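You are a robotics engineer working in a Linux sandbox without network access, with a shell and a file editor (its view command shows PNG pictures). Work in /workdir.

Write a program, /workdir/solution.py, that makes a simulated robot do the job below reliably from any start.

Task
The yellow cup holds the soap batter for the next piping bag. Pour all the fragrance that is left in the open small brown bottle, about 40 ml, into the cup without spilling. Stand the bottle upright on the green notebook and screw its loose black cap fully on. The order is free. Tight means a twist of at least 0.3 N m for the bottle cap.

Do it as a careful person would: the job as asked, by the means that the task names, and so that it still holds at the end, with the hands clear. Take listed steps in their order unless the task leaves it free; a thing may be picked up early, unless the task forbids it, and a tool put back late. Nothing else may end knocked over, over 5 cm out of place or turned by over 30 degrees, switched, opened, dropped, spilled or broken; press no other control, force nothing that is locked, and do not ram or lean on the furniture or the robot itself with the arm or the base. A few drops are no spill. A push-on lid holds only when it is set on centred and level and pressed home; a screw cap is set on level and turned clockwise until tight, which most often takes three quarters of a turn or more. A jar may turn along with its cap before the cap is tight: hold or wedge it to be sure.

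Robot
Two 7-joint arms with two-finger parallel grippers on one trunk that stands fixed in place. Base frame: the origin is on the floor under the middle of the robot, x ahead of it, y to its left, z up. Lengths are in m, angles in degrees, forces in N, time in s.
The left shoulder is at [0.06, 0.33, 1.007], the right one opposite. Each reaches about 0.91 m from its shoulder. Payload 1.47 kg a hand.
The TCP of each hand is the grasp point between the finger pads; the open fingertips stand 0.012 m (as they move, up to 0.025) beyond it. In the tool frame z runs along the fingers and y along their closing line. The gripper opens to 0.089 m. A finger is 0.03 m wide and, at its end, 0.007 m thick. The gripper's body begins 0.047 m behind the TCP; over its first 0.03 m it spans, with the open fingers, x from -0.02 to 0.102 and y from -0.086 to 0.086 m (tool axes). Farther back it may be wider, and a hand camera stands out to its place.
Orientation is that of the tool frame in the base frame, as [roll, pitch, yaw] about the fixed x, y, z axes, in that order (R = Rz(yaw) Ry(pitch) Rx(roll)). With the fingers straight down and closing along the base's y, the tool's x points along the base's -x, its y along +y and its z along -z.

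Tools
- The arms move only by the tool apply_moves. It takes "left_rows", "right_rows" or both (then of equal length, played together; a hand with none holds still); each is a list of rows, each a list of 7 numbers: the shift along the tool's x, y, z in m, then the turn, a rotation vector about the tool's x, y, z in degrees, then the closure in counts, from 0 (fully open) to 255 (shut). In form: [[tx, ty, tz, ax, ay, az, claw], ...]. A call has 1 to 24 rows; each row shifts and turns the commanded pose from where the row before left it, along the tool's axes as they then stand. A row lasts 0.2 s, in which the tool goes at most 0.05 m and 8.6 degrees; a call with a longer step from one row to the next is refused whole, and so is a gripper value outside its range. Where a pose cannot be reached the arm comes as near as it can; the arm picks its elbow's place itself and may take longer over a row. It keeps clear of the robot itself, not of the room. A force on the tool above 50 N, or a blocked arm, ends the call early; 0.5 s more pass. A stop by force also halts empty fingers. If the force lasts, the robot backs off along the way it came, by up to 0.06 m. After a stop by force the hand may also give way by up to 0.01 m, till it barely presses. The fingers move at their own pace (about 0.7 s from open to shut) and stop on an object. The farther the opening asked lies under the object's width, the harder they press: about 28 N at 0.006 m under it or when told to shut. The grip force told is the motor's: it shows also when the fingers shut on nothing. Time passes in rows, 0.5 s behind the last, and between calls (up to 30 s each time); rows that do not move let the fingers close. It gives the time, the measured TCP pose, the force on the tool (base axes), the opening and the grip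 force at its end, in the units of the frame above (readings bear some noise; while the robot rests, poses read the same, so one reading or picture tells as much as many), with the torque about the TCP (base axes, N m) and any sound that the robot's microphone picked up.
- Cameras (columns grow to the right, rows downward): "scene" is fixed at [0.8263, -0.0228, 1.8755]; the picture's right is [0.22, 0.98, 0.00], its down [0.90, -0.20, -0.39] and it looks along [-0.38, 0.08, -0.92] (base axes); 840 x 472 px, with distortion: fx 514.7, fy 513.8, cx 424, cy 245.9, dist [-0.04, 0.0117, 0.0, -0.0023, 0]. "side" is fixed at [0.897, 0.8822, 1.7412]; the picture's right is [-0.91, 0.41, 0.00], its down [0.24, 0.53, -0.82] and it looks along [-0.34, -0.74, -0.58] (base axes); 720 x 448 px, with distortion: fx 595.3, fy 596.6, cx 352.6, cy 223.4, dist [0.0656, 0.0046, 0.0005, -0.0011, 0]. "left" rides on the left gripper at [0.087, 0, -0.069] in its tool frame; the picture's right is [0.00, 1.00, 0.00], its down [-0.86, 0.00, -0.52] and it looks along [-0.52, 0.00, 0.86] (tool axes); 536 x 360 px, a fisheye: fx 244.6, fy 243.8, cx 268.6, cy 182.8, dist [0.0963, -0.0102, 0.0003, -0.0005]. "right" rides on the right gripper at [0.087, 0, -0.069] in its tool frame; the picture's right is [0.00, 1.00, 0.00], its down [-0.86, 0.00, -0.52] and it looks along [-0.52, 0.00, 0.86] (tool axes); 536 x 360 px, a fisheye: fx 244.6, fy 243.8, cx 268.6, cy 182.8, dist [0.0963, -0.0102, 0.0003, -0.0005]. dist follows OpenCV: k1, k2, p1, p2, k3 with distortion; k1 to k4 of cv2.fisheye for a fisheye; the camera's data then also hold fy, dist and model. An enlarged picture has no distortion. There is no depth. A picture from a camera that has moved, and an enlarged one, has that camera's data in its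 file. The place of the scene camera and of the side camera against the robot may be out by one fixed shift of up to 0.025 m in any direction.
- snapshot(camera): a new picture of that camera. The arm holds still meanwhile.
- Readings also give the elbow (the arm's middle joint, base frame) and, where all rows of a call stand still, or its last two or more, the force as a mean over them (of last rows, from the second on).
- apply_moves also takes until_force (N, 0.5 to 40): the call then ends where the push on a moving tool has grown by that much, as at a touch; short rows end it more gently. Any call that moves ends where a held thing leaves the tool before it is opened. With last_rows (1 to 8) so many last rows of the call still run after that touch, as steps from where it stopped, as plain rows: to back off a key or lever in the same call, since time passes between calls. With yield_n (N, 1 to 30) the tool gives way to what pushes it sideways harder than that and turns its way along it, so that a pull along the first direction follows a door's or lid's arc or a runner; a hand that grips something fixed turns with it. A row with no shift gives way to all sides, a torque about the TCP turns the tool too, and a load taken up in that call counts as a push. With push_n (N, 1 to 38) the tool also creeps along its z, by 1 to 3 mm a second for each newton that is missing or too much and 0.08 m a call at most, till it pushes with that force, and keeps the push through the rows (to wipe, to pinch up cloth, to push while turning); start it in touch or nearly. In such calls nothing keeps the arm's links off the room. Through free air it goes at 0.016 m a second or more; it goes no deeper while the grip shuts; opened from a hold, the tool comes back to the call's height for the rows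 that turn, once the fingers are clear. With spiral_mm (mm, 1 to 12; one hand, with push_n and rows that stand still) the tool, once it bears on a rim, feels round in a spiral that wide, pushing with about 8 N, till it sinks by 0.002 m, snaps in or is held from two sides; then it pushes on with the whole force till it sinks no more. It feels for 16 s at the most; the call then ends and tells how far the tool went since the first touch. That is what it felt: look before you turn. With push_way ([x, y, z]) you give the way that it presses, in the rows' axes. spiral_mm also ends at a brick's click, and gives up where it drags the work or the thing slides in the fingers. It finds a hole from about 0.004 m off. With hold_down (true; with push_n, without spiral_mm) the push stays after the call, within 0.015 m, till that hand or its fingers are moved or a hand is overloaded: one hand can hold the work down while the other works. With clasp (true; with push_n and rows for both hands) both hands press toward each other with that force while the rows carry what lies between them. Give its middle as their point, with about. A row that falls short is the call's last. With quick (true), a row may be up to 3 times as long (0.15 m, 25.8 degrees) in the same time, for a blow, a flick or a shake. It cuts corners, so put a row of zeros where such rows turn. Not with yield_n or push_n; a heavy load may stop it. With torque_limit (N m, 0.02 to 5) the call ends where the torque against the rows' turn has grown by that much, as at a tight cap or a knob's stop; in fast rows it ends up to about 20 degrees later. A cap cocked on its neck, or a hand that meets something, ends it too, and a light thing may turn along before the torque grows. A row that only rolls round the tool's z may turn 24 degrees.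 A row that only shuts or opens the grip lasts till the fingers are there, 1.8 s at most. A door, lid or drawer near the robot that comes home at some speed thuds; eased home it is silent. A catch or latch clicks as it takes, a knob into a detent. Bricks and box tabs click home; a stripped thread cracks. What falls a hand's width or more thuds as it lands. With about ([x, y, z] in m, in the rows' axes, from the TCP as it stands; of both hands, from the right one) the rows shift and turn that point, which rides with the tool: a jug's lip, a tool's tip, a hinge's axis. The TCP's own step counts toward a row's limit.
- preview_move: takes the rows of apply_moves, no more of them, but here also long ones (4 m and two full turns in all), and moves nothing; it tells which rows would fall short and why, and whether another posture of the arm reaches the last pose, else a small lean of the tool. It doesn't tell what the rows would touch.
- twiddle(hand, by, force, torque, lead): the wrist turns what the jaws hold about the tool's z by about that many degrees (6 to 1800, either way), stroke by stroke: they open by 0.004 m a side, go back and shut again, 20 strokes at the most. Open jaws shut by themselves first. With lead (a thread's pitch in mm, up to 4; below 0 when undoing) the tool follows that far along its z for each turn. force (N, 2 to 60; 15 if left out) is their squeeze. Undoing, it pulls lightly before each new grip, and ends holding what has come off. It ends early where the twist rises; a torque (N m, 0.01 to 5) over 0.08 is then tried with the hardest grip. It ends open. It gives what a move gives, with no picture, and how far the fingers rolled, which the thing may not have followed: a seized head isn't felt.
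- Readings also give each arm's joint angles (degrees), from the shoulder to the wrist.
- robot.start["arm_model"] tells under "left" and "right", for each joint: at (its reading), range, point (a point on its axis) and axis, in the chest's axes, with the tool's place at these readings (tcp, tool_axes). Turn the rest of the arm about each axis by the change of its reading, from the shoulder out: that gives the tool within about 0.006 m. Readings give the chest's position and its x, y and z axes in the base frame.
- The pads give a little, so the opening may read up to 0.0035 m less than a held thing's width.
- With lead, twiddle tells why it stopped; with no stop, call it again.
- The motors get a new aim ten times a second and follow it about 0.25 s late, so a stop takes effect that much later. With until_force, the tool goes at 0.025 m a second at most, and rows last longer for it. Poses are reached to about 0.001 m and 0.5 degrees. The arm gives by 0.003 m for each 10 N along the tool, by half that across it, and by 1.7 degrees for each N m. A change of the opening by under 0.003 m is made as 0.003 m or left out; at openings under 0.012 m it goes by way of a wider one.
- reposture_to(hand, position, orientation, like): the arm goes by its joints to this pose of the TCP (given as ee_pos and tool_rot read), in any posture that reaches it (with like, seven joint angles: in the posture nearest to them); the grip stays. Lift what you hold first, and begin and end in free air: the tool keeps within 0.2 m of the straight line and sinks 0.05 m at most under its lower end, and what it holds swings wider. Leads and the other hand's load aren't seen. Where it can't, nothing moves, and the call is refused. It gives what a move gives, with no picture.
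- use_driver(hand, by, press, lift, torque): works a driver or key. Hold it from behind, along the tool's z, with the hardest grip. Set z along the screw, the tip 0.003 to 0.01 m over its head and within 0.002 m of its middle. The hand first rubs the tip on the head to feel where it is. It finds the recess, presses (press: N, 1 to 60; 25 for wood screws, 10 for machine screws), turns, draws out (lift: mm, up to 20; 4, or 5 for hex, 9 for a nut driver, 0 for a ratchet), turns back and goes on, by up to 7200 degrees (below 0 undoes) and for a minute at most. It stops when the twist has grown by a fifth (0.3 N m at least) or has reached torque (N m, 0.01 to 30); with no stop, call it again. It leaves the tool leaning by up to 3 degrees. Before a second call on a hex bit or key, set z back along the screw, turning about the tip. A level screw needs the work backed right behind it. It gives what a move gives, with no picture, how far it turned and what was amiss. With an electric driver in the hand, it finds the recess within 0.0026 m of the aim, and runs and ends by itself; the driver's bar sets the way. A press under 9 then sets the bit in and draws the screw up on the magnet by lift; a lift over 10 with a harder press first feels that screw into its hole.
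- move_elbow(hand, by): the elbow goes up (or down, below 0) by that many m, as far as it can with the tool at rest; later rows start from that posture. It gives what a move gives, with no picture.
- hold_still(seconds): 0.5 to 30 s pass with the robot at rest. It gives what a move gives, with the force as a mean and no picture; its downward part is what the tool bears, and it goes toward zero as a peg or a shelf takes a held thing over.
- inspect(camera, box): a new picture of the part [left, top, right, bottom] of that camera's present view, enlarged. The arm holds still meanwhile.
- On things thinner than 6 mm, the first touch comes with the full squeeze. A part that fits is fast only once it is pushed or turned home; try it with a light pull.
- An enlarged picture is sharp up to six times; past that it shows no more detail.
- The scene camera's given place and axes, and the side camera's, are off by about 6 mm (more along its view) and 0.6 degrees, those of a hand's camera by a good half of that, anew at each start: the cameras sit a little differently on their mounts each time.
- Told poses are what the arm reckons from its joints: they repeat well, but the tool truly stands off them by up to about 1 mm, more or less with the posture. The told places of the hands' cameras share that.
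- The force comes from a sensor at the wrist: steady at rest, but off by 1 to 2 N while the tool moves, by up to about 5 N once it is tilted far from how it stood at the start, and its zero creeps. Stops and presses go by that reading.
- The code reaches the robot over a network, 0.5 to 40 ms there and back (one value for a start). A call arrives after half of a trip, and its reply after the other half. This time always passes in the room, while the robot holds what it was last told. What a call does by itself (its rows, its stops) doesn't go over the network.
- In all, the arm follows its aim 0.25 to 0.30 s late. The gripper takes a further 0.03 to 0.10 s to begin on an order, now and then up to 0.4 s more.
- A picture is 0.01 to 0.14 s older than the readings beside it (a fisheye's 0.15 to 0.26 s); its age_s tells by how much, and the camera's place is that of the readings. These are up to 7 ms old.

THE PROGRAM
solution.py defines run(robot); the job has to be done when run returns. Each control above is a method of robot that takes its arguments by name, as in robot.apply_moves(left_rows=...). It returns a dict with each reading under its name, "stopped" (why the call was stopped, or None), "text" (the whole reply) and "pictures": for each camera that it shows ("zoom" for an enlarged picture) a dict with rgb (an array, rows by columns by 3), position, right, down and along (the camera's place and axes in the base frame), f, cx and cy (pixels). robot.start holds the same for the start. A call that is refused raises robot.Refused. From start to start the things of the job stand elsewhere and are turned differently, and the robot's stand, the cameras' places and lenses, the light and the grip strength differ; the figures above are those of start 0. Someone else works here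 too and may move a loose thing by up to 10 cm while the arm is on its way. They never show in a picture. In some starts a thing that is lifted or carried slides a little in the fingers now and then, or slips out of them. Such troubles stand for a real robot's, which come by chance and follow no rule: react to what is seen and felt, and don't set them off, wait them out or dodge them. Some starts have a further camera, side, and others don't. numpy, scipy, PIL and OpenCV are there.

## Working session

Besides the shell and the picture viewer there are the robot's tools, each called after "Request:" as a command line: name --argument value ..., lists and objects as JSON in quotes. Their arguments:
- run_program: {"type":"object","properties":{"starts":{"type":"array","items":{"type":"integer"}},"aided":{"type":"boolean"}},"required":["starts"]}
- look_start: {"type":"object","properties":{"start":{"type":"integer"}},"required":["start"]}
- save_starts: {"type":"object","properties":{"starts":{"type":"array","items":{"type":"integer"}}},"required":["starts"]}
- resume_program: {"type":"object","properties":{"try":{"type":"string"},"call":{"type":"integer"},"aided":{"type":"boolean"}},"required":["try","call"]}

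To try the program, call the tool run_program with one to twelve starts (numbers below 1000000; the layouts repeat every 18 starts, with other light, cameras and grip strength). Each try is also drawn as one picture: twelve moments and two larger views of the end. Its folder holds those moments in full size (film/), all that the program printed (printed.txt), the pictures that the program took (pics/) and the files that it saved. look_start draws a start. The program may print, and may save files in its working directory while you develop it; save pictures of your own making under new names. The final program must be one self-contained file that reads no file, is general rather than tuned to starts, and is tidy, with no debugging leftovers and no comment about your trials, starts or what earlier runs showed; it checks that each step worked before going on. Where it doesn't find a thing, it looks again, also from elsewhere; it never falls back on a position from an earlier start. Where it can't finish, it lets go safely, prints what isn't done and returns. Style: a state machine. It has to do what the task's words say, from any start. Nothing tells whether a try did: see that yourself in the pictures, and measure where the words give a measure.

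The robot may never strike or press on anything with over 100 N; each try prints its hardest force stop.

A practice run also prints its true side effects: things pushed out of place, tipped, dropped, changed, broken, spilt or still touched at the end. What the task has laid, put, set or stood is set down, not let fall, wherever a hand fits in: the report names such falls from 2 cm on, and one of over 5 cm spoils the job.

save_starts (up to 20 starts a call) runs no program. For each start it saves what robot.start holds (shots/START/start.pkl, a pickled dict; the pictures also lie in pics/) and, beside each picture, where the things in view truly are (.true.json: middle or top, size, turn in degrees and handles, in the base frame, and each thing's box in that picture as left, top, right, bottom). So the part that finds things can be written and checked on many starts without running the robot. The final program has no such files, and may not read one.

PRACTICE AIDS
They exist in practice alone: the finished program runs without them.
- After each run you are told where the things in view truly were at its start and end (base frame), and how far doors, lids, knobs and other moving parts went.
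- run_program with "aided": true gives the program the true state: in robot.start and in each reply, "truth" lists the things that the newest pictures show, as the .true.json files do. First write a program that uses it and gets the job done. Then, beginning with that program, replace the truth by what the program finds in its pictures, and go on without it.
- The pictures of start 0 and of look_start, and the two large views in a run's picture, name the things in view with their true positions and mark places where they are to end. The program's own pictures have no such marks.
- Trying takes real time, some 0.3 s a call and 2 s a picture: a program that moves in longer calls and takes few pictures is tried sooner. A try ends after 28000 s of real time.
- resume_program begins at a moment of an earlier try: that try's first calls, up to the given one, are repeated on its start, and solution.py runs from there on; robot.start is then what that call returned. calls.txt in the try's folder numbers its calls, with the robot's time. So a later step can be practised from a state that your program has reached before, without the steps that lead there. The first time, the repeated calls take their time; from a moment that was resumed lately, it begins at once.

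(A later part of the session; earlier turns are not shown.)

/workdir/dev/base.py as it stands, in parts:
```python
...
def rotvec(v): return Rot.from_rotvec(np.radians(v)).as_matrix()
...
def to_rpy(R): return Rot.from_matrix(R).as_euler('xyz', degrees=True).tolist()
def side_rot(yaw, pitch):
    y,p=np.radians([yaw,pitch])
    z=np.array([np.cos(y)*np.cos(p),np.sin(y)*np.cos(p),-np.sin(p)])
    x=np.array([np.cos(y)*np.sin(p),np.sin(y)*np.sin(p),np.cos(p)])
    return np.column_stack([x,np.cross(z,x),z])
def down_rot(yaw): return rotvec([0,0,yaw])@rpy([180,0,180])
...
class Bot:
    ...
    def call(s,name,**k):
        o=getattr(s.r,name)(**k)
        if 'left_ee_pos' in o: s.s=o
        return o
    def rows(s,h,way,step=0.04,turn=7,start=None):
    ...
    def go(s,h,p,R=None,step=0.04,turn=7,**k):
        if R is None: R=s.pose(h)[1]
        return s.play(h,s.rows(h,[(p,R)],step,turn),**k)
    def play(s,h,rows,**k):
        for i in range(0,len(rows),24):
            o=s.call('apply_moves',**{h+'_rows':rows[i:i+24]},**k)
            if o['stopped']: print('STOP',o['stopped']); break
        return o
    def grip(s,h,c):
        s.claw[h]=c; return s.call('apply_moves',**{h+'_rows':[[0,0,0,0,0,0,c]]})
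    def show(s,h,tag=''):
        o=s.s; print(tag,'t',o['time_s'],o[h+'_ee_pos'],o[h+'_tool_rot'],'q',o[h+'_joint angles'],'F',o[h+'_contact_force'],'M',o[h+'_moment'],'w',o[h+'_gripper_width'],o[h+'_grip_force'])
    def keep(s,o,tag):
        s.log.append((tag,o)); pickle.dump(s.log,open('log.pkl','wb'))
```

```bash
cd /workdir; ls runs/ runs/002_start0 runs/002_start0/pics; cut -c1-400 runs/002_start0/printed.txt | head -70; cat runs/002_start0/calls.txt | head
```

```text
runs/:
002_start0

runs/002_start0:
calls.txt
film
film.png
log.pkl
pics
printed.txt
solution.py

runs/002_start0/pics:
000_left.json
000_left.png
000_right.json
000_right.png
000_scene.json
000_scene.png
000_side.json
000_side.png
005_side.json
005_side.png
007_side.json
007_side.png
010_side.json
010_side.png
013_side.json
013_side.png
015_right.json
015_right.png
017_right.json
017_right.png
019_right.json
019_right.png
021_right.json
021_right.png
023_right.json
023_right.png
026_right.json
026_right.png
028_right.json
028_right.png
030_right.json
030_right.png
032_right.json
032_right.png
033_zoom.json
033_zoom.png
/workdir/runs/002_start0 ['.link', 'solution.py', 'printed.txt', 'pics']
[{'name': 'fragrance bottle', 'centre': [0.763, 0.027, 0.956], 'size': [0.048, 0.048, 0.112], 'yaw': -143.0, 'tilt': 0, 'foot_top_z': [0.9, 1.012]}, {'name': 'plastic cup', 'centre': [0.662, 0.186, 0.959], 'size': [0.078, 0.076, 0.118], 'yaw': 84.0, 'tilt': 0, 'foot_top_z': [0.9, 1.018]}, {'name': 'notebook', 'centre': [0.615, -0.152, 0.906], 'size': [0.155, 0.21, 0.013], 'yaw': -7.0, 'tilt': 0, '
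['Refused', 'start']
time_s: 2.6
left_ee_pos: [0.4988, 0.2498, 1.2511]
left_tool_rot: [180.0, 0.0, -180.0]
left_contact_force: [0.2, -0.1, 0.0]
left_moment: [0.02, 0.03, 0.0]
left_gripper_width: 0.0888
left_grip_force: 0.0
left_joint angles: [35.5, 7.4, -29.6, 60.3, 3.9, 113.2, -172.3]
left_elbow: [0.1429, 0.3032, 1.292]
right_ee_pos: [0.374, -0.1163, 1.2288]
right_tool_rot: [180.0, 0.0, -180.0]
right_contact_force: [0.0, 0.2, 0.0]
right_moment: [-0.03, 0.0, 0.0]
right_gripper_width: 0.0888
right_grip_force: 0.0
right_joint angles: [44.7, -10.8, -8.6, 84.3, -1.7, 106.5, -144.1]
right_elbow: [0.0631, -0.3379, 1.3049]
left joints allow a turn about the tool's z of: [0.0, -350.0]
chest position: [-0.0002, -0.0, 1.0069]
chest axes: [[1.0, 0.0, 0.0], [0.0, 1.0, 0.0], [0.0, 0.0, 1.0]]
dict_keys(['stopped', 'text', 'time_s', 'left_ee_pos', 'left_tool_rot', 'left_contact_force', 'left_moment', 'left_gripper_width', 'left_grip_force', 'left_joint angles', 'left_elbow', 'right_ee_pos', 'right_tool_rot', 'right_contact_force', 'right_moment', 'right_gripper_width', 'right_grip_force', 'right_joint angles', 'right_elbow', "left joints allow a turn about the tool's z of", 'chest posit
 t 4.2 [0.5911, 0.2972, 1.2215] [-179.9, 0.1, -157.6] q [9.3, 38.0, -28.0, 18.0, 20.9, 125.5, -158.6] F [0.1, 0.0, 0.0] M [0.01, 0.01, 0.0] w 0.0888 0.0
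 t 5.8 [0.5919, 0.2965, 1.2204] [-179.9, 0.0, -157.7] q [9.9, 37.3, -28.1, 19.6, 20.4, 124.7, -158.8] F [-0.1, -0.1, 0.2] M [0.02, -0.02, 0.0] w 0.0888 0.0
taken
 t 7.0 [0.5919, 0.2964, 1.2205] [-179.9, 0.0, -157.7] q [9.9, 37.3, -28.1, 19.5, 20.4, 124.7, -158.8] F [-0.2, -0.1, 0.1] M [0.02, -0.03, 0.01] w 0.0297 0.0
taken
 t 9.6 [0.5956, 0.2993, 1.2191] [-179.6, 0.0, -98.2] q [8.8, 36.3, -21.9, 21.4, 15.5, 123.0, -98.8] F [0.1, 0.0, 0.0] M [0.0, 0.01, 0.0] w 0.0297 0.0
 t 10.7 [0.5957, 0.2998, 1.2195] [-179.5, 0.0, -98.3] q [9.2, 35.5, -22.2, 22.9, 15.2, 122.3, -99.0] F [0.0, -0.1, 0.0] M [0.02, 0.0, 0.0] w 0.0888 0.0
taken
 t 11.9 [0.5957, 0.2998, 1.2196] [-179.5, 0.0, -98.3] q [9.2, 35.5, -22.2, 22.9, 15.2, 122.3, -99.0] F [-0.1, -0.1, 0.0] M [0.03, -0.02, 0.0] w 0.0297 0.0
taken
0 t 12.7 [0.374, -0.1163, 1.2288] [180.0, 0.0, -180.0] q [44.7, -10.8, -8.6, 84.3, -1.7, 106.5, -144.1] F [0.1, -0.1, 0.0] M [0.01, 0.01, 0.0] w 0.0888 0.0
40 t 13.7 [0.374, -0.1163, 1.2288] [180.0, 0.0, -180.0] q [44.7, -10.8, -8.6, 84.3, -1.7, 106.5, -144.1] F [0.0, 0.0, 0.0] M [0.0, 0.0, 0.0] w 0.0749 0.1
80 t 14.7 [0.374, -0.1163, 1.2288] [180.0, 0.0, -180.0] q [44.7, -10.8, -8.6, 84.3, -1.7, 106.5, -144.1] F [0.1, 0.0, 0.0] M [0.01, 0.01, 0.0] w 0.0607 0.2
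120 t 15.7 [0.374, -0.1163, 1.2288] [180.0, 0.0, -180.0] q [44.7, -10.8, -8.6, 84.3, -1.7, 106.5, -144.1] F [0.1, -0.1, 0.0] M [0.01, 0.01, 0.0] w 0.0469 0.2
160 t 16.7 [0.374, -0.1163, 1.2288] [180.0, 0.0, -180.0] q [44.7, -10.8, -8.6, 84.3, -1.7, 106.5, -144.1] F [0.0, -0.1, 0.0] M [0.01, 0.0, 0.0] w 0.0327 0.1
200 t 17.7 [0.374, -0.1163, 1.2288] [180.0, 0.0, -180.0] q [44.7, -10.8, -8.6, 84.3, -1.7, 106.5, -144.1] F [0.1, -0.1, -0.1] M [0.01, 0.02, 0.0] w 0.0188 0.1
240 t 18.7 [0.374, -0.1163, 1.2288] [180.0, 0.0, -180.0] q [44.7, -10.8, -8.6, 84.3, -1.7, 106.5, -144.1] F [0.1, -0.1, 0.0] M [0.02, 0.01, 0.0] w 0.0059 0.1
255 t 19.7 [0.374, -0.1163, 1.2288] [180.0, 0.0, -180.0] q [44.7, -10.8, -8.6, 84.3, -1.7, 106.5, -144.1] F [0.0, -0.2, 0.0] M [0.02, 0.0, 0.0] w 0.0 21.9
0 t 21.1 [0.374, -0.1163, 1.2288] [180.0, 0.0, -180.0] q [44.7, -10.8, -8.6, 84.3, -1.7, 106.5, -144.1] F [0.0, -0.1, -0.1] M [0.02, 0.0, 0.0] w 0.0888 0.1
5.17 times; it has an f, cx and cy of its own {'position': array([ 0.2859, -0.1169,  1.2978]), 'right': array([ 0.002 ,  1.    , -0.0005]), 'down': array([ 0.8558, -0.0014,  0.5173]), 'along': array([ 0.5173, -0.0014, -0.8558]), 'f': 1264.0, 'cx': 369.2, 'cy': 174.2, 'age_s': 0.203, 'rgb': (536, 536, 3)}
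{'stopped': None, 'text': 'right hand would fall short: row 2 (row 2: the arm is stretched; short by 0.542 m and 0.0 degrees; no clear posture reaches the last pose from here)', 'right hand would fall short': 'row 2 (row 2: the arm is stretched; short by 0.542 m and 0.0 degrees; no clear posture reaches the last pose from here)', 'truth': [{'name': 'fragrance bottle', 'centre': [0.763, 0.027, 0.95
1 2.6 s apply_moves
2 4.2 s apply_moves
3 5.8 s apply_moves
4 5.8 s snapshot
5 7.0 s apply_moves
6 7.0 s snapshot
7 9.6 s apply_moves
8 10.7 s apply_moves
9 10.8 s snapshot
10 11.9 s apply_moves
```

View /workdir/runs/002_start0/film.png

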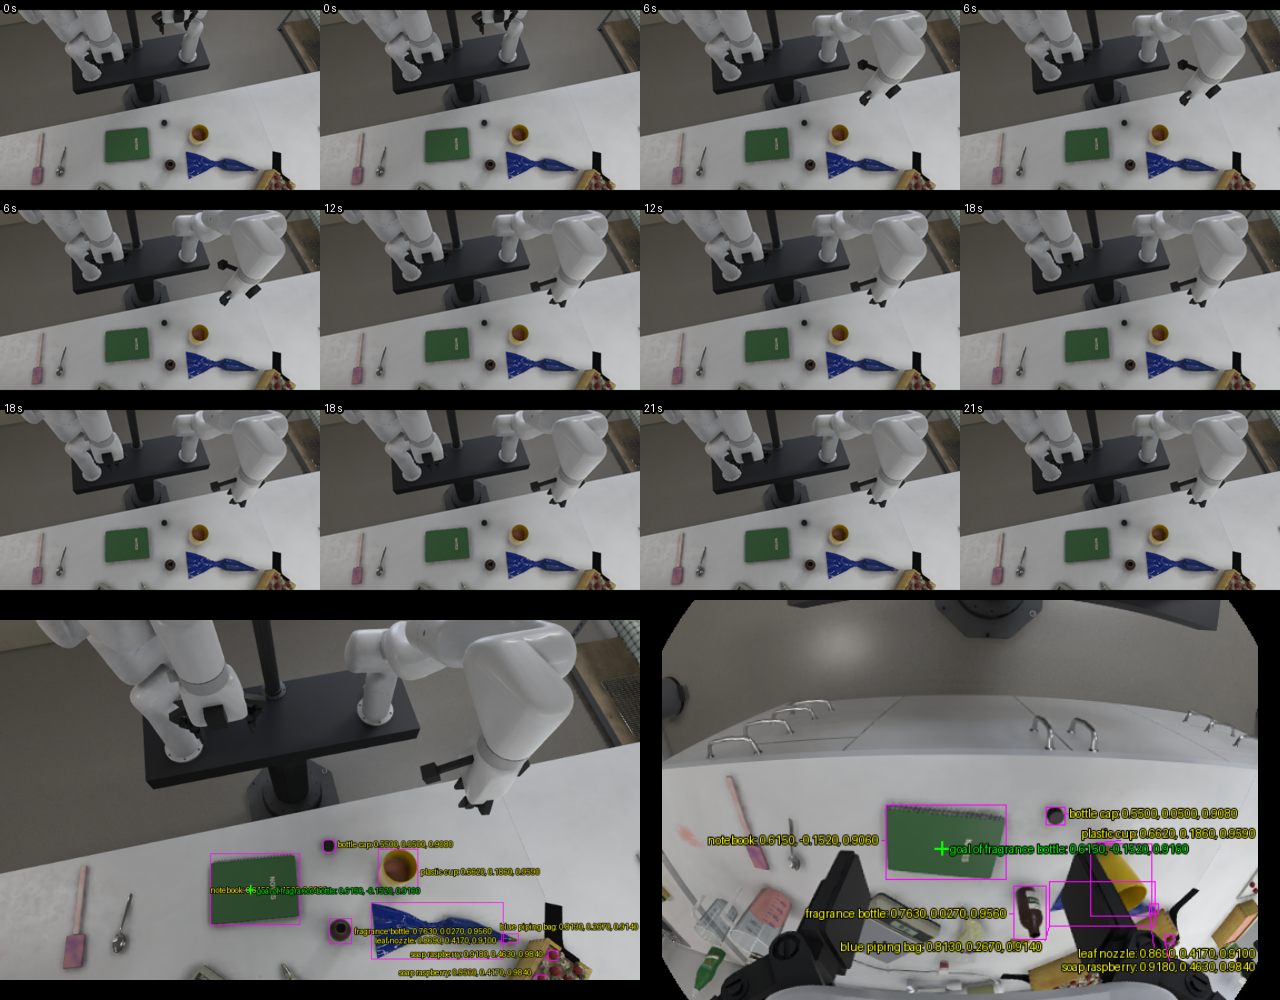

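```bash
cd /workdir/dev; cat >> base.py <<'E'
def project(pic,P):
    P=np.atleast_2d(P)-pic['position']
    c=P@np.array([pic['right'],pic['down'],pic['along']]).T
    d=pic.get('dist'); fy=pic.get('fy',pic['f'])
    if pic.get('model')=='fisheye':
        r=np.hypot(c[:,0],c[:,1])+1e-12; t=np.arctan2(r,c[:,2])
        td=t*(1+d[0]*t**2+d[1]*t**4+d[2]*t**6+d[3]*t**8)
        x,y=c[:,0]/r*td,c[:,1]/r*td
    else:
        x,y=c[:,0]/c[:,2],c[:,1]/c[:,2]
        if d is not None:
            r2=x*x+y*y; g=1+d[0]*r2+d[1]*r2**2+d[4]*r2**3
            x,y=x*g+2*d[2]*x*y+d[3]*(r2+2*x*x),y*g+d[2]*(r2+2*y*y)+2*d[3]*x*y
    return np.c_[pic['cx']+pic['f']*x,pic['cy']+fy*y]
def truth(o,name):
    for t in o.get('truth',[]):
        if t['name']==name: return t
E
cat > t2.py <<'E'
def run(robot):
    b=Bot(robot)
    cam=robot.start['pictures']['side']
    p=np.array([0.55,0.25,1.12])
    v=p-cam['position']; v/=np.linalg.norm(v)
    z=np.array([0,0,-1.]); z-=v*(z@v); z/=np.linalg.norm(z)
    for tag,R in (('y',np.column_stack([np.cross(v,z),v,z])),('x',np.column_stack([v,np.cross(z,v),z]))):
        try: o=b.call('reposture_to',hand='left',position=p.tolist(),orientation=to_rpy(R))
        except robot.Refused as e: print(e); continue
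        b.show('left',tag)
        for c in (0,115,170):
            b.grip('left',c)
            u=project(cam,p-0.09*z)[0]
            o=b.call('inspect',camera='side',box=[int(u[0]-90),int(max(0,u[1]-90)),int(u[0]+90),int(u[1]+90)]); b.keep(o,tag+str(c))
    b.call('reposture_to',hand='right',position=[0.35,-0.35,1.25],orientation=[180,0,180])
    for like in ([60,30,-20,100,170,20,-170],[60,30,-20,100,-150,20,150],[60,30,-20,100,0,-30,0]):
        try: o=b.call('reposture_to',hand='left',position=[0.6,0.0,1.12],orientation=to_rpy(side_rot(-10,15)),like=like)
        except robot.Refused as e: print(e); continue
        b.show('left',like)
        b.keep(b.call('snapshot',camera='side'),'s')
        for pp,RR in (([0.7,0.0,1.08],side_rot(0,15)),([0.65,0.1,1.12],side_rot(-10,15)),([0.65,0.1,1.12],side_rot(-10,0)@rotvec([0,0,-140])),([0.65,0.1,1.12],side_rot(-10,15)),([0.6,0.0,1.12],side_rot(-10,15))):
            b.go('left',pp,RR); b.show('left'); print(b.s['left_elbow'])
E
cat base.py t2.py > ../solution.py
```

```text
(no output)
```

Request:
run_program --starts '[0]' --aided true

```text
start 0: the program ran to its end; ended at 71 s after 36 calls; force stops 0; side effects: none; picture: runs/003_start0/film.png
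truly, at the start (base frame, m): fragrance bottle middle [0.763, 0.027, 0.956], turned -143.0 degrees; plastic cup middle [0.662, 0.186, 0.959], turned 84.0 degrees; notebook middle [0.615, -0.152, 0.906], turned -7.0 degrees; bottle cap middle [0.55, 0.05, 0.908], turned -90.0 degrees
truly, at the end (base frame, m): fragrance bottle middle [0.763, 0.027, 0.956], turned -143.0 degrees; plastic cup middle [0.662, 0.186, 0.959], turned 84.0 degrees; notebook middle [0.615, -0.152, 0.906], turned -7.0 degrees; bottle cap middle [0.55, 0.05, 0.908], turned -90.0 degrees; star nozzle middle [0.819, -0.11, 0.909], turned -163.0 degrees; blue piping bag middle [0.813, 0.267, 0.914]; tare key middle [0.812, -0.299, 0.935], slid to -0.0 (shut 0.0, open 0.002); yellow clip bar middle [0.967, 0.048, 0.905], turned to 52.0 degrees (shut 0.0, open 60.0); clear piping bag middle [0.974, -0.11, 0.908]; bag clip middle [0.987, 0.031, 0.906], turned 25.0 degrees
truly, parts that move: tare key slides from 0 (shut) to 2 (open) mm: -0 at the start, -0 to -0 on the way, -0 at the end; yellow clip bar turns from 0 (shut) to 60 (open) degrees: 52 at the start, 52 to 52 on the way, 52 at the end; yellow clip hook turns from 0 (shut) to 20 (open) degrees: -0 at the start, -0 to -0 on the way, -0 at the end
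 [0.6495, 0.1002, 1.1209] [179.2, -74.8, -9.5] q [-18.0, 15.1, 59.4, 119.6, 53.9, -41.3, -51.5] F [-0.4, 0.1, 0.3] M [0.02, 0.01, 0.0] w 0.0297 0.0
[0.1708, 0.318, 1.283]
 t 31.7 [0.6015, 0.001, 1.1188] [-179.5, -75.2, -9.9] q [3.0, 25.4, 57.8, 108.3, 64.7, -58.4, -63.8] F [-0.1, 0.0, 0.1] M [0.02, -0.02, 0.01] w 0.0297 0.2
[0.2081, 0.278, 1.2601]
[60, 30, -20, 100, -150, 20, 150] t 36.0 [0.6004, 0.0005, 1.1198] [179.6, -74.8, -9.8] q [27.8, 0.4, 6.6, 115.5, -110.3, 25.0, 119.0] F [-0.3, 0.0, 0.1] M [0.01, -0.02, 0.02] w 0.0297 0.0
 t 37.2 [0.7003, 0.0, 1.0807] [-179.7, -75.3, -0.2] q [32.2, 19.6, 0.6, 97.7, -105.7, 33.1, 117.6] F [-0.3, 0.1, 0.8] M [0.01, 0.07, -0.02] w 0.0297 0.1
[0.1847, 0.2511, 1.2651]
 t 39.2 [0.6496, 0.099, 1.1211] [180.0, -74.9, -9.8] q [23.5, 0.8, -3.6, 112.5, -128.9, 12.5, 132.2] F [-0.1, 0.2, 0.1] M [0.0, 0.0, -0.03] w 0.0297 0.1
[0.113, 0.31, 1.2989]
 t 46.2 [0.6501, 0.1011, 1.1203] [91.4, 33.3, 78.7] q [-42.7, 117.7, 114.3, 130.4, -173.5, 72.1, 175.4] F [-0.4, 0.1, 0.3] M [0.02, 0.01, 0.01] w 0.0297 0.1
[0.291, 0.4769, 0.8901]
 t 50.4 [0.6494, 0.1, 1.1199] [-179.5, -74.9, -10.5] q [-57.2, 61.0, 105.1, 122.7, -132.5, 58.3, 85.2] F [-0.7, -0.3, 0.1] M [0.0, -0.06, 0.05] w 0.0297 0.1
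[0.2379, 0.512, 1.161]
 t 52.4 [0.601, 0.0006, 1.12] [179.9, -74.9, -10.0] q [-42.4, 54.7, 104.1, 121.5, -129.6, 69.7, 92.7] F [-0.3, 0.1, 0.3] M [0.0, 0.01, 0.0] w 0.0297 0.0
[0.265, 0.4489, 1.187]
[60, 30, -20, 100, 0, -30, 0] t 58.0 [0.6, -0.0004, 1.1193] [-179.3, -75.1, -10.7] q [16.8, 18.6, 39.3, 109.9, 67.7, -50.9, -58.6] F [-0.4, 0.2, 0.5] M [0.01, 0.04, 0.0] w 0.0297 0.1
 t 59.2 [0.7005, -0.0005, 1.0807] [179.4, -75.0, 0.5] q [25.4, 42.0, 31.3, 78.3, 70.0, -56.1, -70.6] F [-0.4, 0.0, 0.6] M [0.0, 0.03, 0.01] w 0.0297 0.1
[0.255, 0.207, 1.1951]
 t 60.5 [0.6495, 0.1008, 1.1196] [179.8, -74.7, -9.7] q [2.4, 10.0, 35.4, 121.1, 51.4, -36.9, -43.5] F [-0.3, 0.3, 0.2] M [0.0, 0.0, -0.02] w 0.0297 0.1
[0.152, 0.296, 1.2879]
 t 65.3 [0.6491, 0.1007, 1.1205] [89.5, 49.9, 79.5] q [-24.3, 36.2, 70.2, 122.8, 27.7, -68.3, 90.7] F [-0.1, 0.0, 0.4] M [0.01, 0.03, 0.02] w 0.0297 0.0
[0.251, 0.3619, 1.2331]
 t 70.0 [0.6513, 0.1004, 1.12] [-178.8, -74.8, -10.9] q [4.4, 10.2, 33.2, 120.8, 51.5, -36.9, -43.6] F [-0.2, 0.6, 0.1] M [0.0, -0.01, -0.04] w 0.0297 0.2
[0.152, 0.2939, 1.288]
 t 71.3 [0.5993, -0.0002, 1.1195] [178.7, -74.8, -8.8] q [16.5, 18.2, 39.5, 110.0, 68.2, -50.3, -58.5] F [-0.1, 0.1, 0.3] M [0.01, 0.02, -0.01] w 0.0297 0.0
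[0.1749, 0.2611, 1.2728]
```

```bash
cd /workdir/dev; head -16 ../runs/003_start0/printed.txt; python3 - <<'E'
from base import *
L=pickle.load(open('../runs/003_start0/log.pkl','rb'))
ims=[]
for tag,o in L[:6]:
    pic=o['pictures']['zoom']; im=pic['rgb'][:,:,::-1].copy()
    im=np.clip(255*(im/255.)**0.6,0,255).astype(np.uint8)
    if 'left_ee_pos' not in o: print(o.keys())
    cam=pic['position']; p=np.array([0.55,0.25,1.12]); v=p-cam; v/=np.linalg.norm(v)
    z=np.array([0,0,-1.]); z-=v*(z@v); z/=np.linalg.norm(z)
    lat=np.cross(v,z) if tag[0]=='y' else np.cross(z,v)
    for a in np.arange(-0.1,0.121,0.02):
        u=project(pic,[p+lat*a+z*0.04,p+lat*a-z*0.2]).astype(int); cv2.line(im,tuple(u[0]),tuple(u[1]),(0,0,255) if abs(a)<1e-6 else (0,200,0),1)
    for a in np.arange(-0.2,0.041,0.02):
        u=project(pic,[p+lat*-.1+z*a,p+lat*.12+z*a]).astype(int); cv2.line(im,tuple(u[0]),tuple(u[1]),(0,0,255) if abs(a)<1e-6 else (0,200,0),1)
    ims.append(im); print(im.shape)
cv2.imwrite('../m0.png',np.vstack([np.hstack([ims[0],ims[2]]),np.hstack([ims[3],ims[4]])]))
E
```

```text
y t 3.6 [0.5503, 0.2506, 1.12] [-139.1, 0.1, -28.5] q [25.2, -1.9, 2.0, 103.0, -41.4, 80.8, 6.2] F [-0.1, 0.2, 0.1] M [-0.02, 0.0, -0.03] w 0.0888 0.0
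x t 9.1 [0.5498, 0.25, 1.1199] [180.0, 40.6, -119.0] q [25.5, -2.2, 1.6, 103.3, -41.2, 80.5, -84.2] F [0.1, 0.3, -0.1] M [-0.01, 0.0, -0.01] w 0.03 0.1
[60, 30, -20, 100, 170, 20, -170] t 17.1 [0.5998, -0.0002, 1.1201] [179.3, -75.1, -9.5] q [1.6, 25.2, 59.3, 108.8, 64.5, -57.9, -63.7] F [-0.1, 0.8, 0.6] M [-0.01, 0.03, -0.07] w 0.0297 0.0
 t 18.3 [0.6999, 0.0007, 1.0797] [-178.7, -74.7, -1.4] q [17.6, 46.5, 45.7, 77.1, 63.8, -62.2, -75.6] F [-0.3, 0.0, 0.0] M [0.0, -0.02, -0.01] w 0.0297 0.1
[0.2751, 0.2218, 1.1821]
 t 20.3 [0.6492, 0.0986, 1.1206] [179.7, -75.1, -9.6] q [-17.8, 16.1, 60.0, 119.2, 53.9, -42.8, -52.2] F [-0.2, -0.1, 0.2] M [0.01, 0.0, 0.02] w 0.0297 0.1
[0.1749, 0.3191, 1.281]
 t 25.8 [0.6503, 0.1013, 1.1187] [89.6, 50.1, 80.0] q [-28.2, 69.3, 95.4, 118.7, 19.6, -80.8, 55.5] F [-0.3, 0.2, 0.2] M [0.01, 0.0, -0.03] w 0.0297 0.0
[0.3251, 0.4129, 1.115]
 t 30.6 [0.6495, 0.1002, 1.1209] [179.2, -74.8, -9.5] q [-18.0, 15.1, 59.4, 119.6, 53.9, -41.3, -51.5] F [-0.4, 0.1, 0.3] M [0.02, 0.01, 0.0] w 0.0297 0.0
[0.1708, 0.318, 1.283]
 t 31.7 [0.6015, 0.001, 1.1188] [-179.5, -75.2, -9.9] q [3.0, 25.4, 57.8, 108.3, 64.7, -58.4, -63.8] F [-0.1, 0.0, 0.1] M [0.02, -0.02, 0.01] w 0.0297 0.2
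[0.2081, 0.278, 1.2601]
[60, 30, -20, 100, -150, 20, 150] t 36.0 [0.6004, 0.0005, 1.1198] [179.6, -74.8, -9.8] q [27.8, 0.4, 6.6, 115.5, -110.3, 25.0, 119.0] F [-0.3, 0.0, 0.1] M [0.01, -0.02, 0.02] w 0.0297 0.0
 t 37.2 [0.7003, 0.0, 1.0807] [-179.7, -75.3, -0.2] q [32.2, 19.6, 0.6, 97.7, -105.7, 33.1, 117.6] F [-0.3, 0.1, 0.8] M [0.01, 0.07, -0.02] w 0.0297 0.1
[0.1847, 0.2511, 1.2651]
dict_keys(['stopped', 'text', '2.51 times; it has an f, cx and cy of its own', 'truth', 'pictures'])
(450, 720, 3)
dict_keys(['stopped', 'text', '2.51 times; it has an f, cx and cy of its own', 'truth', 'pictures'])
(450, 720, 3)
dict_keys(['stopped', 'text', '2.51 times; it has an f, cx and cy of its own', 'truth', 'pictures'])
(450, 720, 3)
dict_keys(['stopped', 'text', '2.51 times; it has an f, cx and cy of its own', 'truth', 'pictures'])
(450, 720, 3)
dict_keys(['stopped', 'text', '2.51 times; it has an f, cx and cy of its own', 'truth', 'pictures'])
(450, 720, 3)
dict_keys(['stopped', 'text', '2.51 times; it has an f, cx and cy of its own', 'truth', 'pictures'])
(450, 720, 3)
```

View /workdir/m0.png

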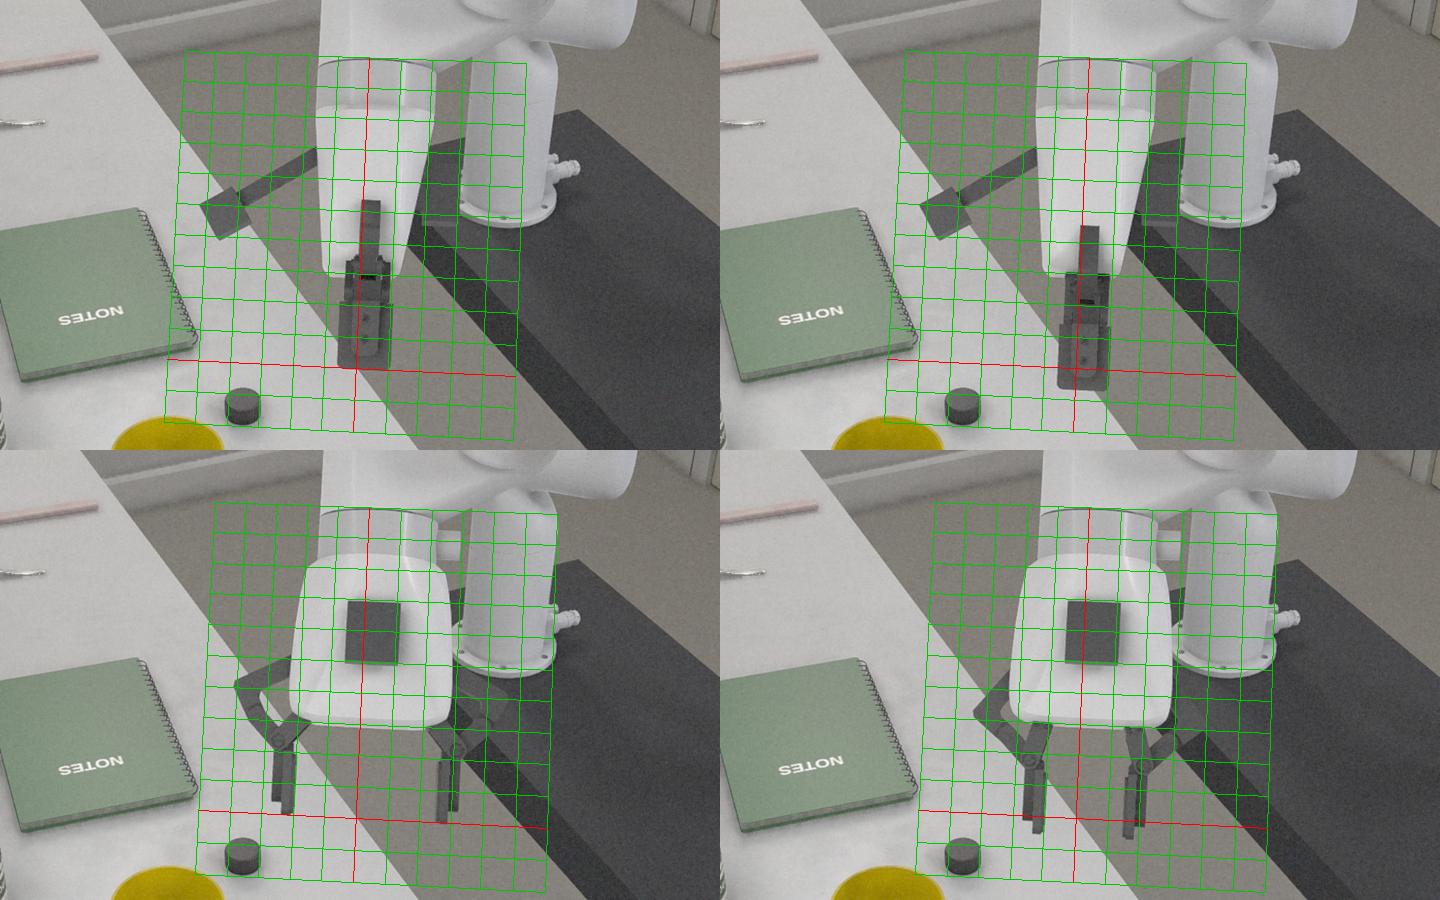

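```bash
cd /workdir/dev; cat > t3.py <<'E'
def run(robot):
    b=Bot(robot)
    b.call('reposture_to',hand='right',position=[0.4,-0.3,1.25],orientation=[180,0,180])
    foot=np.array([0.54,0.0,1.03])
    b.grip('left',115); b.grip('right',170)
    for pitch,h,out in ((10,0.052,0.008),(15,0.047,0.008),(20,0.04,0.008),(25,0.035,0.008)):
        yaw=-15
        R=side_rot(yaw,pitch); p=foot+[0,0,h]-out*R[:,2]
        if pitch==10: o=b.call('reposture_to',hand='left',position=p.tolist(),orientation=to_rpy(R),like=[30,10,10,115,-110,30,120])
        else: b.go('left',p,R)
        b.show('left',pitch)
        for face in (0,180):
            Rr=down_rot(yaw+face)
            try: o=b.call('reposture_to',hand='right',position=(foot+[0,0,0.2]).tolist(),orientation=to_rpy(Rr))
            except robot.Refused as e: print(e); continue
            b.show('right',face)
            o=b.call('preview_move',right_rows=[[0,0,0.01,0,0,0,170]]*10); print(pitch,face,'down',o['text'][:500])
            if face==180:
                for sg in (1,-1):
                    o=b.call('preview_move',right_rows=[[0,0,0.078,0,0,0,170]]+[[0,0,0,0,0,sg*10,170]]*12); print(pitch,face,sg,o['text'][:400])
        b.go('right',foot+[0,-0.15,0.2])
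E
cat base.py t3.py > ../solution.py
```

```text
(no output)
```

Request:
run_program --starts '[0]' --aided true

```text
start 0: the program ran to its end; ended at 17 s after 19 calls; force stops 0; side effects: none; picture: runs/004_start0/film.png
truly, at the start (base frame, m): fragrance bottle middle [0.763, 0.027, 0.956], turned -143.0 degrees; plastic cup middle [0.662, 0.186, 0.959], turned 84.0 degrees; notebook middle [0.615, -0.152, 0.906], turned -7.0 degrees; bottle cap middle [0.55, 0.05, 0.908], turned -90.0 degrees
truly, at the end (base frame, m): fragrance bottle middle [0.763, 0.027, 0.956], turned -143.0 degrees; plastic cup middle [0.662, 0.186, 0.959], turned 84.0 degrees; notebook middle [0.615, -0.152, 0.906], turned -7.0 degrees; bottle cap middle [0.55, 0.05, 0.908], turned -90.0 degrees; star nozzle middle [0.819, -0.11, 0.909], turned -163.0 degrees; blue piping bag middle [0.813, 0.267, 0.914]; tare key middle [0.812, -0.299, 0.935], slid to -0.0 (shut 0.0, open 0.002)
truly, parts that move: tare key slides from 0 (shut) to 2 (open) mm: -0 at the start, -0 to -0 on the way, -0 at the end
10 t 10.1 [0.5322, 0.0017, 1.0831] [179.4, -80.0, -14.3] q [44.1, -8.1, -3.7, 131.2, -129.0, 33.1, 138.3] F [-0.1, 0.2, 0.1] M [0.02, -0.02, -0.02] w 0.0488 0.0
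it found no way there; nothing moved
it found no way there; nothing moved
15 t 12.9 [0.5327, 0.0022, 1.079] [-179.0, -75.4, -15.9] q [43.2, -7.9, -4.3, 129.6, -122.4, 28.2, 131.4] F [0.1, 0.2, 0.2] M [0.0, 0.0, -0.01] w 0.0488 0.1
it found no way there; nothing moved
it found no way there; nothing moved
20 t 14.4 [0.5331, 0.0017, 1.073] [179.9, -69.7, -14.8] q [42.1, -7.3, -4.9, 128.0, -112.5, 22.8, 121.7] F [-0.2, 0.1, 0.0] M [0.0, -0.03, 0.01] w 0.0488 0.1
it found no way there; nothing moved
it found no way there; nothing moved
25 t 16.0 [0.5333, 0.0011, 1.0683] [179.6, -65.2, -14.6] q [41.3, -6.7, -5.4, 127.2, -102.4, 19.6, 111.8] F [-0.1, 0.1, 0.2] M [0.0, -0.01, 0.0] w 0.0488 0.0
it found no way there; nothing moved
it found no way there; nothing moved
```

```bash
cd /workdir; cat $(ls -d runs/* | tail -1)/printed.txt | cut -c1-420
```

```text
10 t 10.1 [0.5322, 0.0017, 1.0831] [179.4, -80.0, -14.3] q [44.1, -8.1, -3.7, 131.2, -129.0, 33.1, 138.3] F [-0.1, 0.2, 0.1] M [0.02, -0.02, -0.02] w 0.0488 0.0
it found no way there; nothing moved
it found no way there; nothing moved
15 t 12.9 [0.5327, 0.0022, 1.079] [-179.0, -75.4, -15.9] q [43.2, -7.9, -4.3, 129.6, -122.4, 28.2, 131.4] F [0.1, 0.2, 0.2] M [0.0, 0.0, -0.01] w 0.0488 0.1
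it found no way there; nothing moved
it found no way there; nothing moved
20 t 14.4 [0.5331, 0.0017, 1.073] [179.9, -69.7, -14.8] q [42.1, -7.3, -4.9, 128.0, -112.5, 22.8, 121.7] F [-0.2, 0.1, 0.0] M [0.0, -0.03, 0.01] w 0.0488 0.1
it found no way there; nothing moved
it found no way there; nothing moved
25 t 16.0 [0.5333, 0.0011, 1.0683] [179.6, -65.2, -14.6] q [41.3, -6.7, -5.4, 127.2, -102.4, 19.6, 111.8] F [-0.1, 0.1, 0.2] M [0.0, -0.01, 0.0] w 0.0488 0.0
it found no way there; nothing moved
it found no way there; nothing moved
```

```bash
cd /workdir/dev; sed -i 's/0.54,0.0,1.03/0.5,-0.02,0.96/' t3.py; cat base.py t3.py > ../solution.py
```

```text
(no output)
```

Request:
run_program --starts '[0]' --aided true

```text
start 0: the program ran to its end; ended at 51 s after 35 calls; force stops 0; side effects: none; picture: runs/005_start0/film.png
truly, at the start (base frame, m): fragrance bottle middle [0.763, 0.027, 0.956], turned -143.0 degrees; plastic cup middle [0.662, 0.186, 0.959], turned 84.0 degrees; notebook middle [0.615, -0.152, 0.906], turned -7.0 degrees; bottle cap middle [0.55, 0.05, 0.908], turned -90.0 degrees
truly, at the end (base frame, m): fragrance bottle middle [0.763, 0.027, 0.956], turned -143.0 degrees; plastic cup middle [0.662, 0.186, 0.959], turned 84.0 degrees; notebook middle [0.615, -0.152, 0.906], turned -7.0 degrees; bottle cap middle [0.55, 0.05, 0.908], turned -90.0 degrees; star nozzle middle [0.819, -0.11, 0.909], turned -163.0 degrees; tare key middle [0.812, -0.299, 0.935], slid to -0.0 (shut 0.0, open 0.002); teaspoon middle [0.63, -0.47, 0.907], turned -15.0 degrees; blue piping bag middle [0.813, 0.267, 0.914]
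truly, parts that move: tare key slides from 0 (shut) to 2 (open) mm: -0 at the start, -0 to -0 on the way, -0 at the end
10 t 11.5 [0.4923, -0.0184, 1.0127] [178.9, -80.0, -13.7] q [44.6, -3.9, 3.9, 138.4, -129.6, 44.9, 146.5] F [0.0, -0.1, 0.5] M [0.04, 0.05, 0.02] w 0.0488 0.0
0 t 13.0 [0.4998, -0.0198, 1.1597] [-179.7, -0.1, 165.0] q [33.1, 17.9, 3.0, 61.8, -1.1, 100.6, -129.3] F [-0.1, -0.1, 0.0] M [0.02, -0.03, 0.0] w 0.0297 0.0
10 0 down every row is in reach
180 t 17.1 [0.5001, -0.0202, 1.1598] [180.0, 0.2, -15.0] q [55.9, 19.5, -29.6, 62.0, 9.8, 100.8, 44.5] F [0.2, 0.0, -0.1] M [0.0, 0.03, 0.0] w 0.0297 0.1
10 180 down every row is in reach
10 180 1 every row is in reach
10 180 -1 every row is in reach
15 t 19.4 [0.4924, -0.0182, 1.0091] [-179.4, -75.1, -15.8] q [43.8, -4.4, 3.0, 136.7, -125.6, 38.4, 141.5] F [-0.2, -0.4, 0.0] M [0.03, -0.01, 0.06] w 0.0488 0.1
0 t 23.3 [0.5002, -0.02, 1.1603] [-180.0, 0.0, 164.9] q [17.1, 19.0, 25.6, 62.0, -8.2, 100.6, -125.0] F [0.1, -0.2, -0.1] M [0.03, 0.01, -0.01] w 0.0297 0.1
15 0 down every row is in reach
180 t 27.4 [0.5003, -0.0199, 1.1603] [179.8, 0.3, -15.1] q [55.5, 19.9, -29.2, 61.3, 9.8, 101.3, 44.7] F [0.2, -0.2, -0.1] M [0.02, 0.02, 0.0] w 0.0297 0.0
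15 180 down every row is in reach
15 180 1 every row is in reach
15 180 -1 every row is in reach
20 t 29.7 [0.4931, -0.0176, 1.0024] [179.8, -69.8, -14.4] q [42.9, -4.2, 2.3, 134.9, -118.9, 33.0, 135.2] F [-0.4, 0.0, 0.4] M [0.02, 0.02, 0.03] w 0.0488 0.1
0 t 33.6 [0.5001, -0.0203, 1.1596] [179.8, 0.2, 164.9] q [17.4, 18.4, 24.8, 62.8, -7.8, 100.0, -125.2] F [-0.1, -0.1, -0.2] M [0.01, -0.02, 0.0] w 0.0297 0.0
20 0 down every row is in reach
180 t 37.6 [0.4997, -0.02, 1.1597] [-179.9, 0.1, -14.9] q [56.7, 19.5, -30.7, 62.2, 10.1, 100.7, 44.3] F [0.0, 0.0, -0.1] M [0.0, 0.0, -0.01] w 0.0297 0.1
20 180 down every row is in reach
20 180 1 every row is in reach
20 180 -1 every row is in reach
25 t 40.7 [0.4934, -0.018, 0.9991] [-179.6, -65.1, -15.6] q [41.9, -4.0, 1.3, 133.3, -112.8, 27.6, 128.0] F [-0.5, -0.2, 0.3] M [0.03, 0.0, 0.05] w 0.0488 0.0
0 t 45.4 [0.4998, -0.02, 1.16] [179.8, 0.1, 165.1] q [18.9, 18.3, 22.7, 62.7, -7.0, 100.0, -125.8] F [0.0, 0.0, -0.1] M [-0.01, 0.0, -0.01] w 0.0297 0.0
25 0 down every row is in reach
180 t 49.4 [0.5003, -0.0197, 1.1596] [179.9, 0.0, -15.1] q [56.1, 19.6, -29.9, 61.9, 9.8, 100.8, 44.7] F [-0.2, 0.0, -0.2] M [0.0, -0.03, 0.0] w 0.0297 0.0
25 180 down every row is in reach
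25 180 1 every row is in reach
25 180 -1 every row is in reach
```

```bash
cd /workdir; cat $(ls -d runs/* | tail -1)/printed.txt | cut -c1-330
```

```text
10 t 11.5 [0.4923, -0.0184, 1.0127] [178.9, -80.0, -13.7] q [44.6, -3.9, 3.9, 138.4, -129.6, 44.9, 146.5] F [0.0, -0.1, 0.5] M [0.04, 0.05, 0.02] w 0.0488 0.0
0 t 13.0 [0.4998, -0.0198, 1.1597] [-179.7, -0.1, 165.0] q [33.1, 17.9, 3.0, 61.8, -1.1, 100.6, -129.3] F [-0.1, -0.1, 0.0] M [0.02, -0.03, 0.0] w 0.0297 0.0
10 0 down every row is in reach
180 t 17.1 [0.5001, -0.0202, 1.1598] [180.0, 0.2, -15.0] q [55.9, 19.5, -29.6, 62.0, 9.8, 100.8, 44.5] F [0.2, 0.0, -0.1] M [0.0, 0.03, 0.0] w 0.0297 0.1
10 180 down every row is in reach
10 180 1 every row is in reach
10 180 -1 every row is in reach
15 t 19.4 [0.4924, -0.0182, 1.0091] [-179.4, -75.1, -15.8] q [43.8, -4.4, 3.0, 136.7, -125.6, 38.4, 141.5] F [-0.2, -0.4, 0.0] M [0.03, -0.01, 0.06] w 0.0488 0.1
0 t 23.3 [0.5002, -0.02, 1.1603] [-180.0, 0.0, 164.9] q [17.1, 19.0, 25.6, 62.0, -8.2, 100.6, -125.0] F [0.1, -0.2, -0.1] M [0.03, 0.01, -0.01] w 0.0297 0.1
15 0 down every row is in reach
180 t 27.4 [0.5003, -0.0199, 1.1603] [179.8, 0.3, -15.1] q [55.5, 19.9, -29.2, 61.3, 9.8, 101.3, 44.7] F [0.2, -0.2, -0.1] M [0.02, 0.02, 0.0] w 0.0297 0.0
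15 180 down every row is in reach
15 180 1 every row is in reach
15 180 -1 every row is in reach
20 t 29.7 [0.4931, -0.0176, 1.0024] [179.8, -69.8, -14.4] q [42.9, -4.2, 2.3, 134.9, -118.9, 33.0, 135.2] F [-0.4, 0.0, 0.4] M [0.02, 0.02, 0.03] w 0.0488 0.1
0 t 33.6 [0.5001, -0.0203, 1.1596] [179.8, 0.2, 164.9] q [17.4, 18.4, 24.8, 62.8, -7.8, 100.0, -125.2] F [-0.1, -0.1, -0.2] M [0.01, -0.02, 0.0] w 0.0297 0.0
20 0 down every row is in reach
180 t 37.6 [0.4997, -0.02, 1.1597] [-179.9, 0.1, -14.9] q [56.7, 19.5, -30.7, 62.2, 10.1, 100.7, 44.3] F [0.0, 0.0, -0.1] M [0.0, 0.0, -0.01] w 0.0297 0.1
20 180 down every row is in reach
20 180 1 every row is in reach
20 180 -1 every row is in reach
25 t 40.7 [0.4934, -0.018, 0.9991] [-179.6, -65.1, -15.6] q [41.9, -4.0, 1.3, 133.3, -112.8, 27.6, 128.0] F [-0.5, -0.2, 0.3] M [0.03, 0.0, 0.05] w 0.0488 0.0
0 t 45.4 [0.4998, -0.02, 1.16] [179.8, 0.1, 165.1] q [18.9, 18.3, 22.7, 62.7, -7.0, 100.0, -125.8] F [0.0, 0.0, -0.1] M [-0.01, 0.0, -0.01] w 0.0297 0.0
25 0 down every row is in reach
180 t 49.4 [0.5003, -0.0197, 1.1596] [179.9, 0.0, -15.1] q [56.1, 19.6, -29.9, 61.9, 9.8, 100.8, 44.7] F [-0.2, 0.0, -0.2] M [0.0, -0.03, 0.0] w 0.0297 0.0
25 180 down every row is in reach
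25 180 1 every row is in reach
25 180 -1 every row is in reach
```

```bash
cd /workdir/dev; cat > t4.py <<'E'
def zoom(b,cam,P,half,tag):
    c=b.r.start['pictures'][cam]; u=project(c,P)[0]
    o=b.call('inspect',camera=cam,box=[int(u[0]-half*1.6),int(u[1]-half),int(u[0]+half*1.6),int(u[1]+half)]); b.keep(o,tag)
def run(robot):
    b=Bot(robot); st=robot.start
    B=np.array(truth(st,'fragrance bottle')['centre']); C=np.array(truth(st,'plastic cup')['centre'])
    B[2]=0.9; C[2]=1.018
    b.call('reposture_to',hand='right',position=[0.36,-0.33,1.2],orientation=[180,0,180])
    R=side_rot(0,15); g=B+[0,0,0.05]-0.006*R[:,2]
    pre=g-np.array([0.07,0,0])
    b.call('reposture_to',hand='left',position=(pre+[0,0,0.13]).tolist(),orientation=to_rpy(R),like=[30,10,10,115,-110,30,120]); b.show('left')
    b.keep(b.call('snapshot',camera='left'),'high')
    b.go('left',pre,R,step=0.025); b.show('left')
    b.keep(b.call('snapshot',camera='left'),'pre')
    b.go('left',g,R,step=0.012); b.show('left')
    b.keep(b.call('snapshot',camera='left'),'at')
    b.grip('left',255); b.show('left','grip')
    p0,R0=b.pose('left')
    b.keep(b.call('snapshot',camera='left'),'held')
    zoom(b,'side',B+[-0.05,0,0.05],60,'grasp')
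    b.go('left',g+[0,0,0.03],R,step=0.01); b.show('left')
    for i in range(3): o=b.call('hold_still',seconds=4); print(o['left_contact_force'],o['left_moment'])
    b.go('left',g+[0,0,0.15],R,step=0.02); b.show('left')
    yaw=15; Z=rotvec([0,0,yaw]); a=Z[:,0]; l=Z[:,1]
    lip0=np.array([0,-0.011,0.112])-(p0-B)
    def pose(t,dz):
        T=Z@rotvec([t,0,0]); lip=C+0.010*l-0.005*a+[0,0,dz]
        return lip-T@lip0,T@R0
    b.go('left',*pose(0,0.15),step=0.02); b.show('left')
    for i in range(3): o=b.call('hold_still',seconds=4); print(o['left_contact_force'],o['left_moment'])
    ts=[0,30,50,65,80,90,110,130,150,165]; dz=[0.15,0.125,0.085,0.055,0.04,0.035,0.035,0.045,0.055,0.06]
    last=0
    for t in (30,60,75,82,88,94,100,110,120,130,140,150,160):
        b.play('left',b.rows('left',[pose(x,np.interp(x,ts,dz)) for x in np.linspace(last,t,4)[1:]],turn=3)); last=t; b.show('left',t)
        b.keep(b.call('snapshot',camera='left'),'p%d'%t)
        zoom(b,'side',C+[0,0,0.02],50,'z%d'%t)
        b.call('hold_still',seconds=1.5)
    b.play('left',b.rows('left',[pose(x,np.interp(x,ts,dz)) for x in np.linspace(last,0,17)[1:]],turn=6)); b.show('left')
    for i in range(3): o=b.call('hold_still',seconds=4); print(o['left_contact_force'],o['left_moment'])
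    S=np.array([0.62,0.04,0.9])
    Rs=rotvec([0,0,-15]); p=S+Rs@(p0-B)
    b.go('left',p+[0,0,0.15],Rs@R0); b.show('left')
    b.go('left',p+[0,0,0.012],Rs@R0,step=0.025); b.show('left')
E
cat base.py t4.py > ../solution.py
```

```text
(no output)
```

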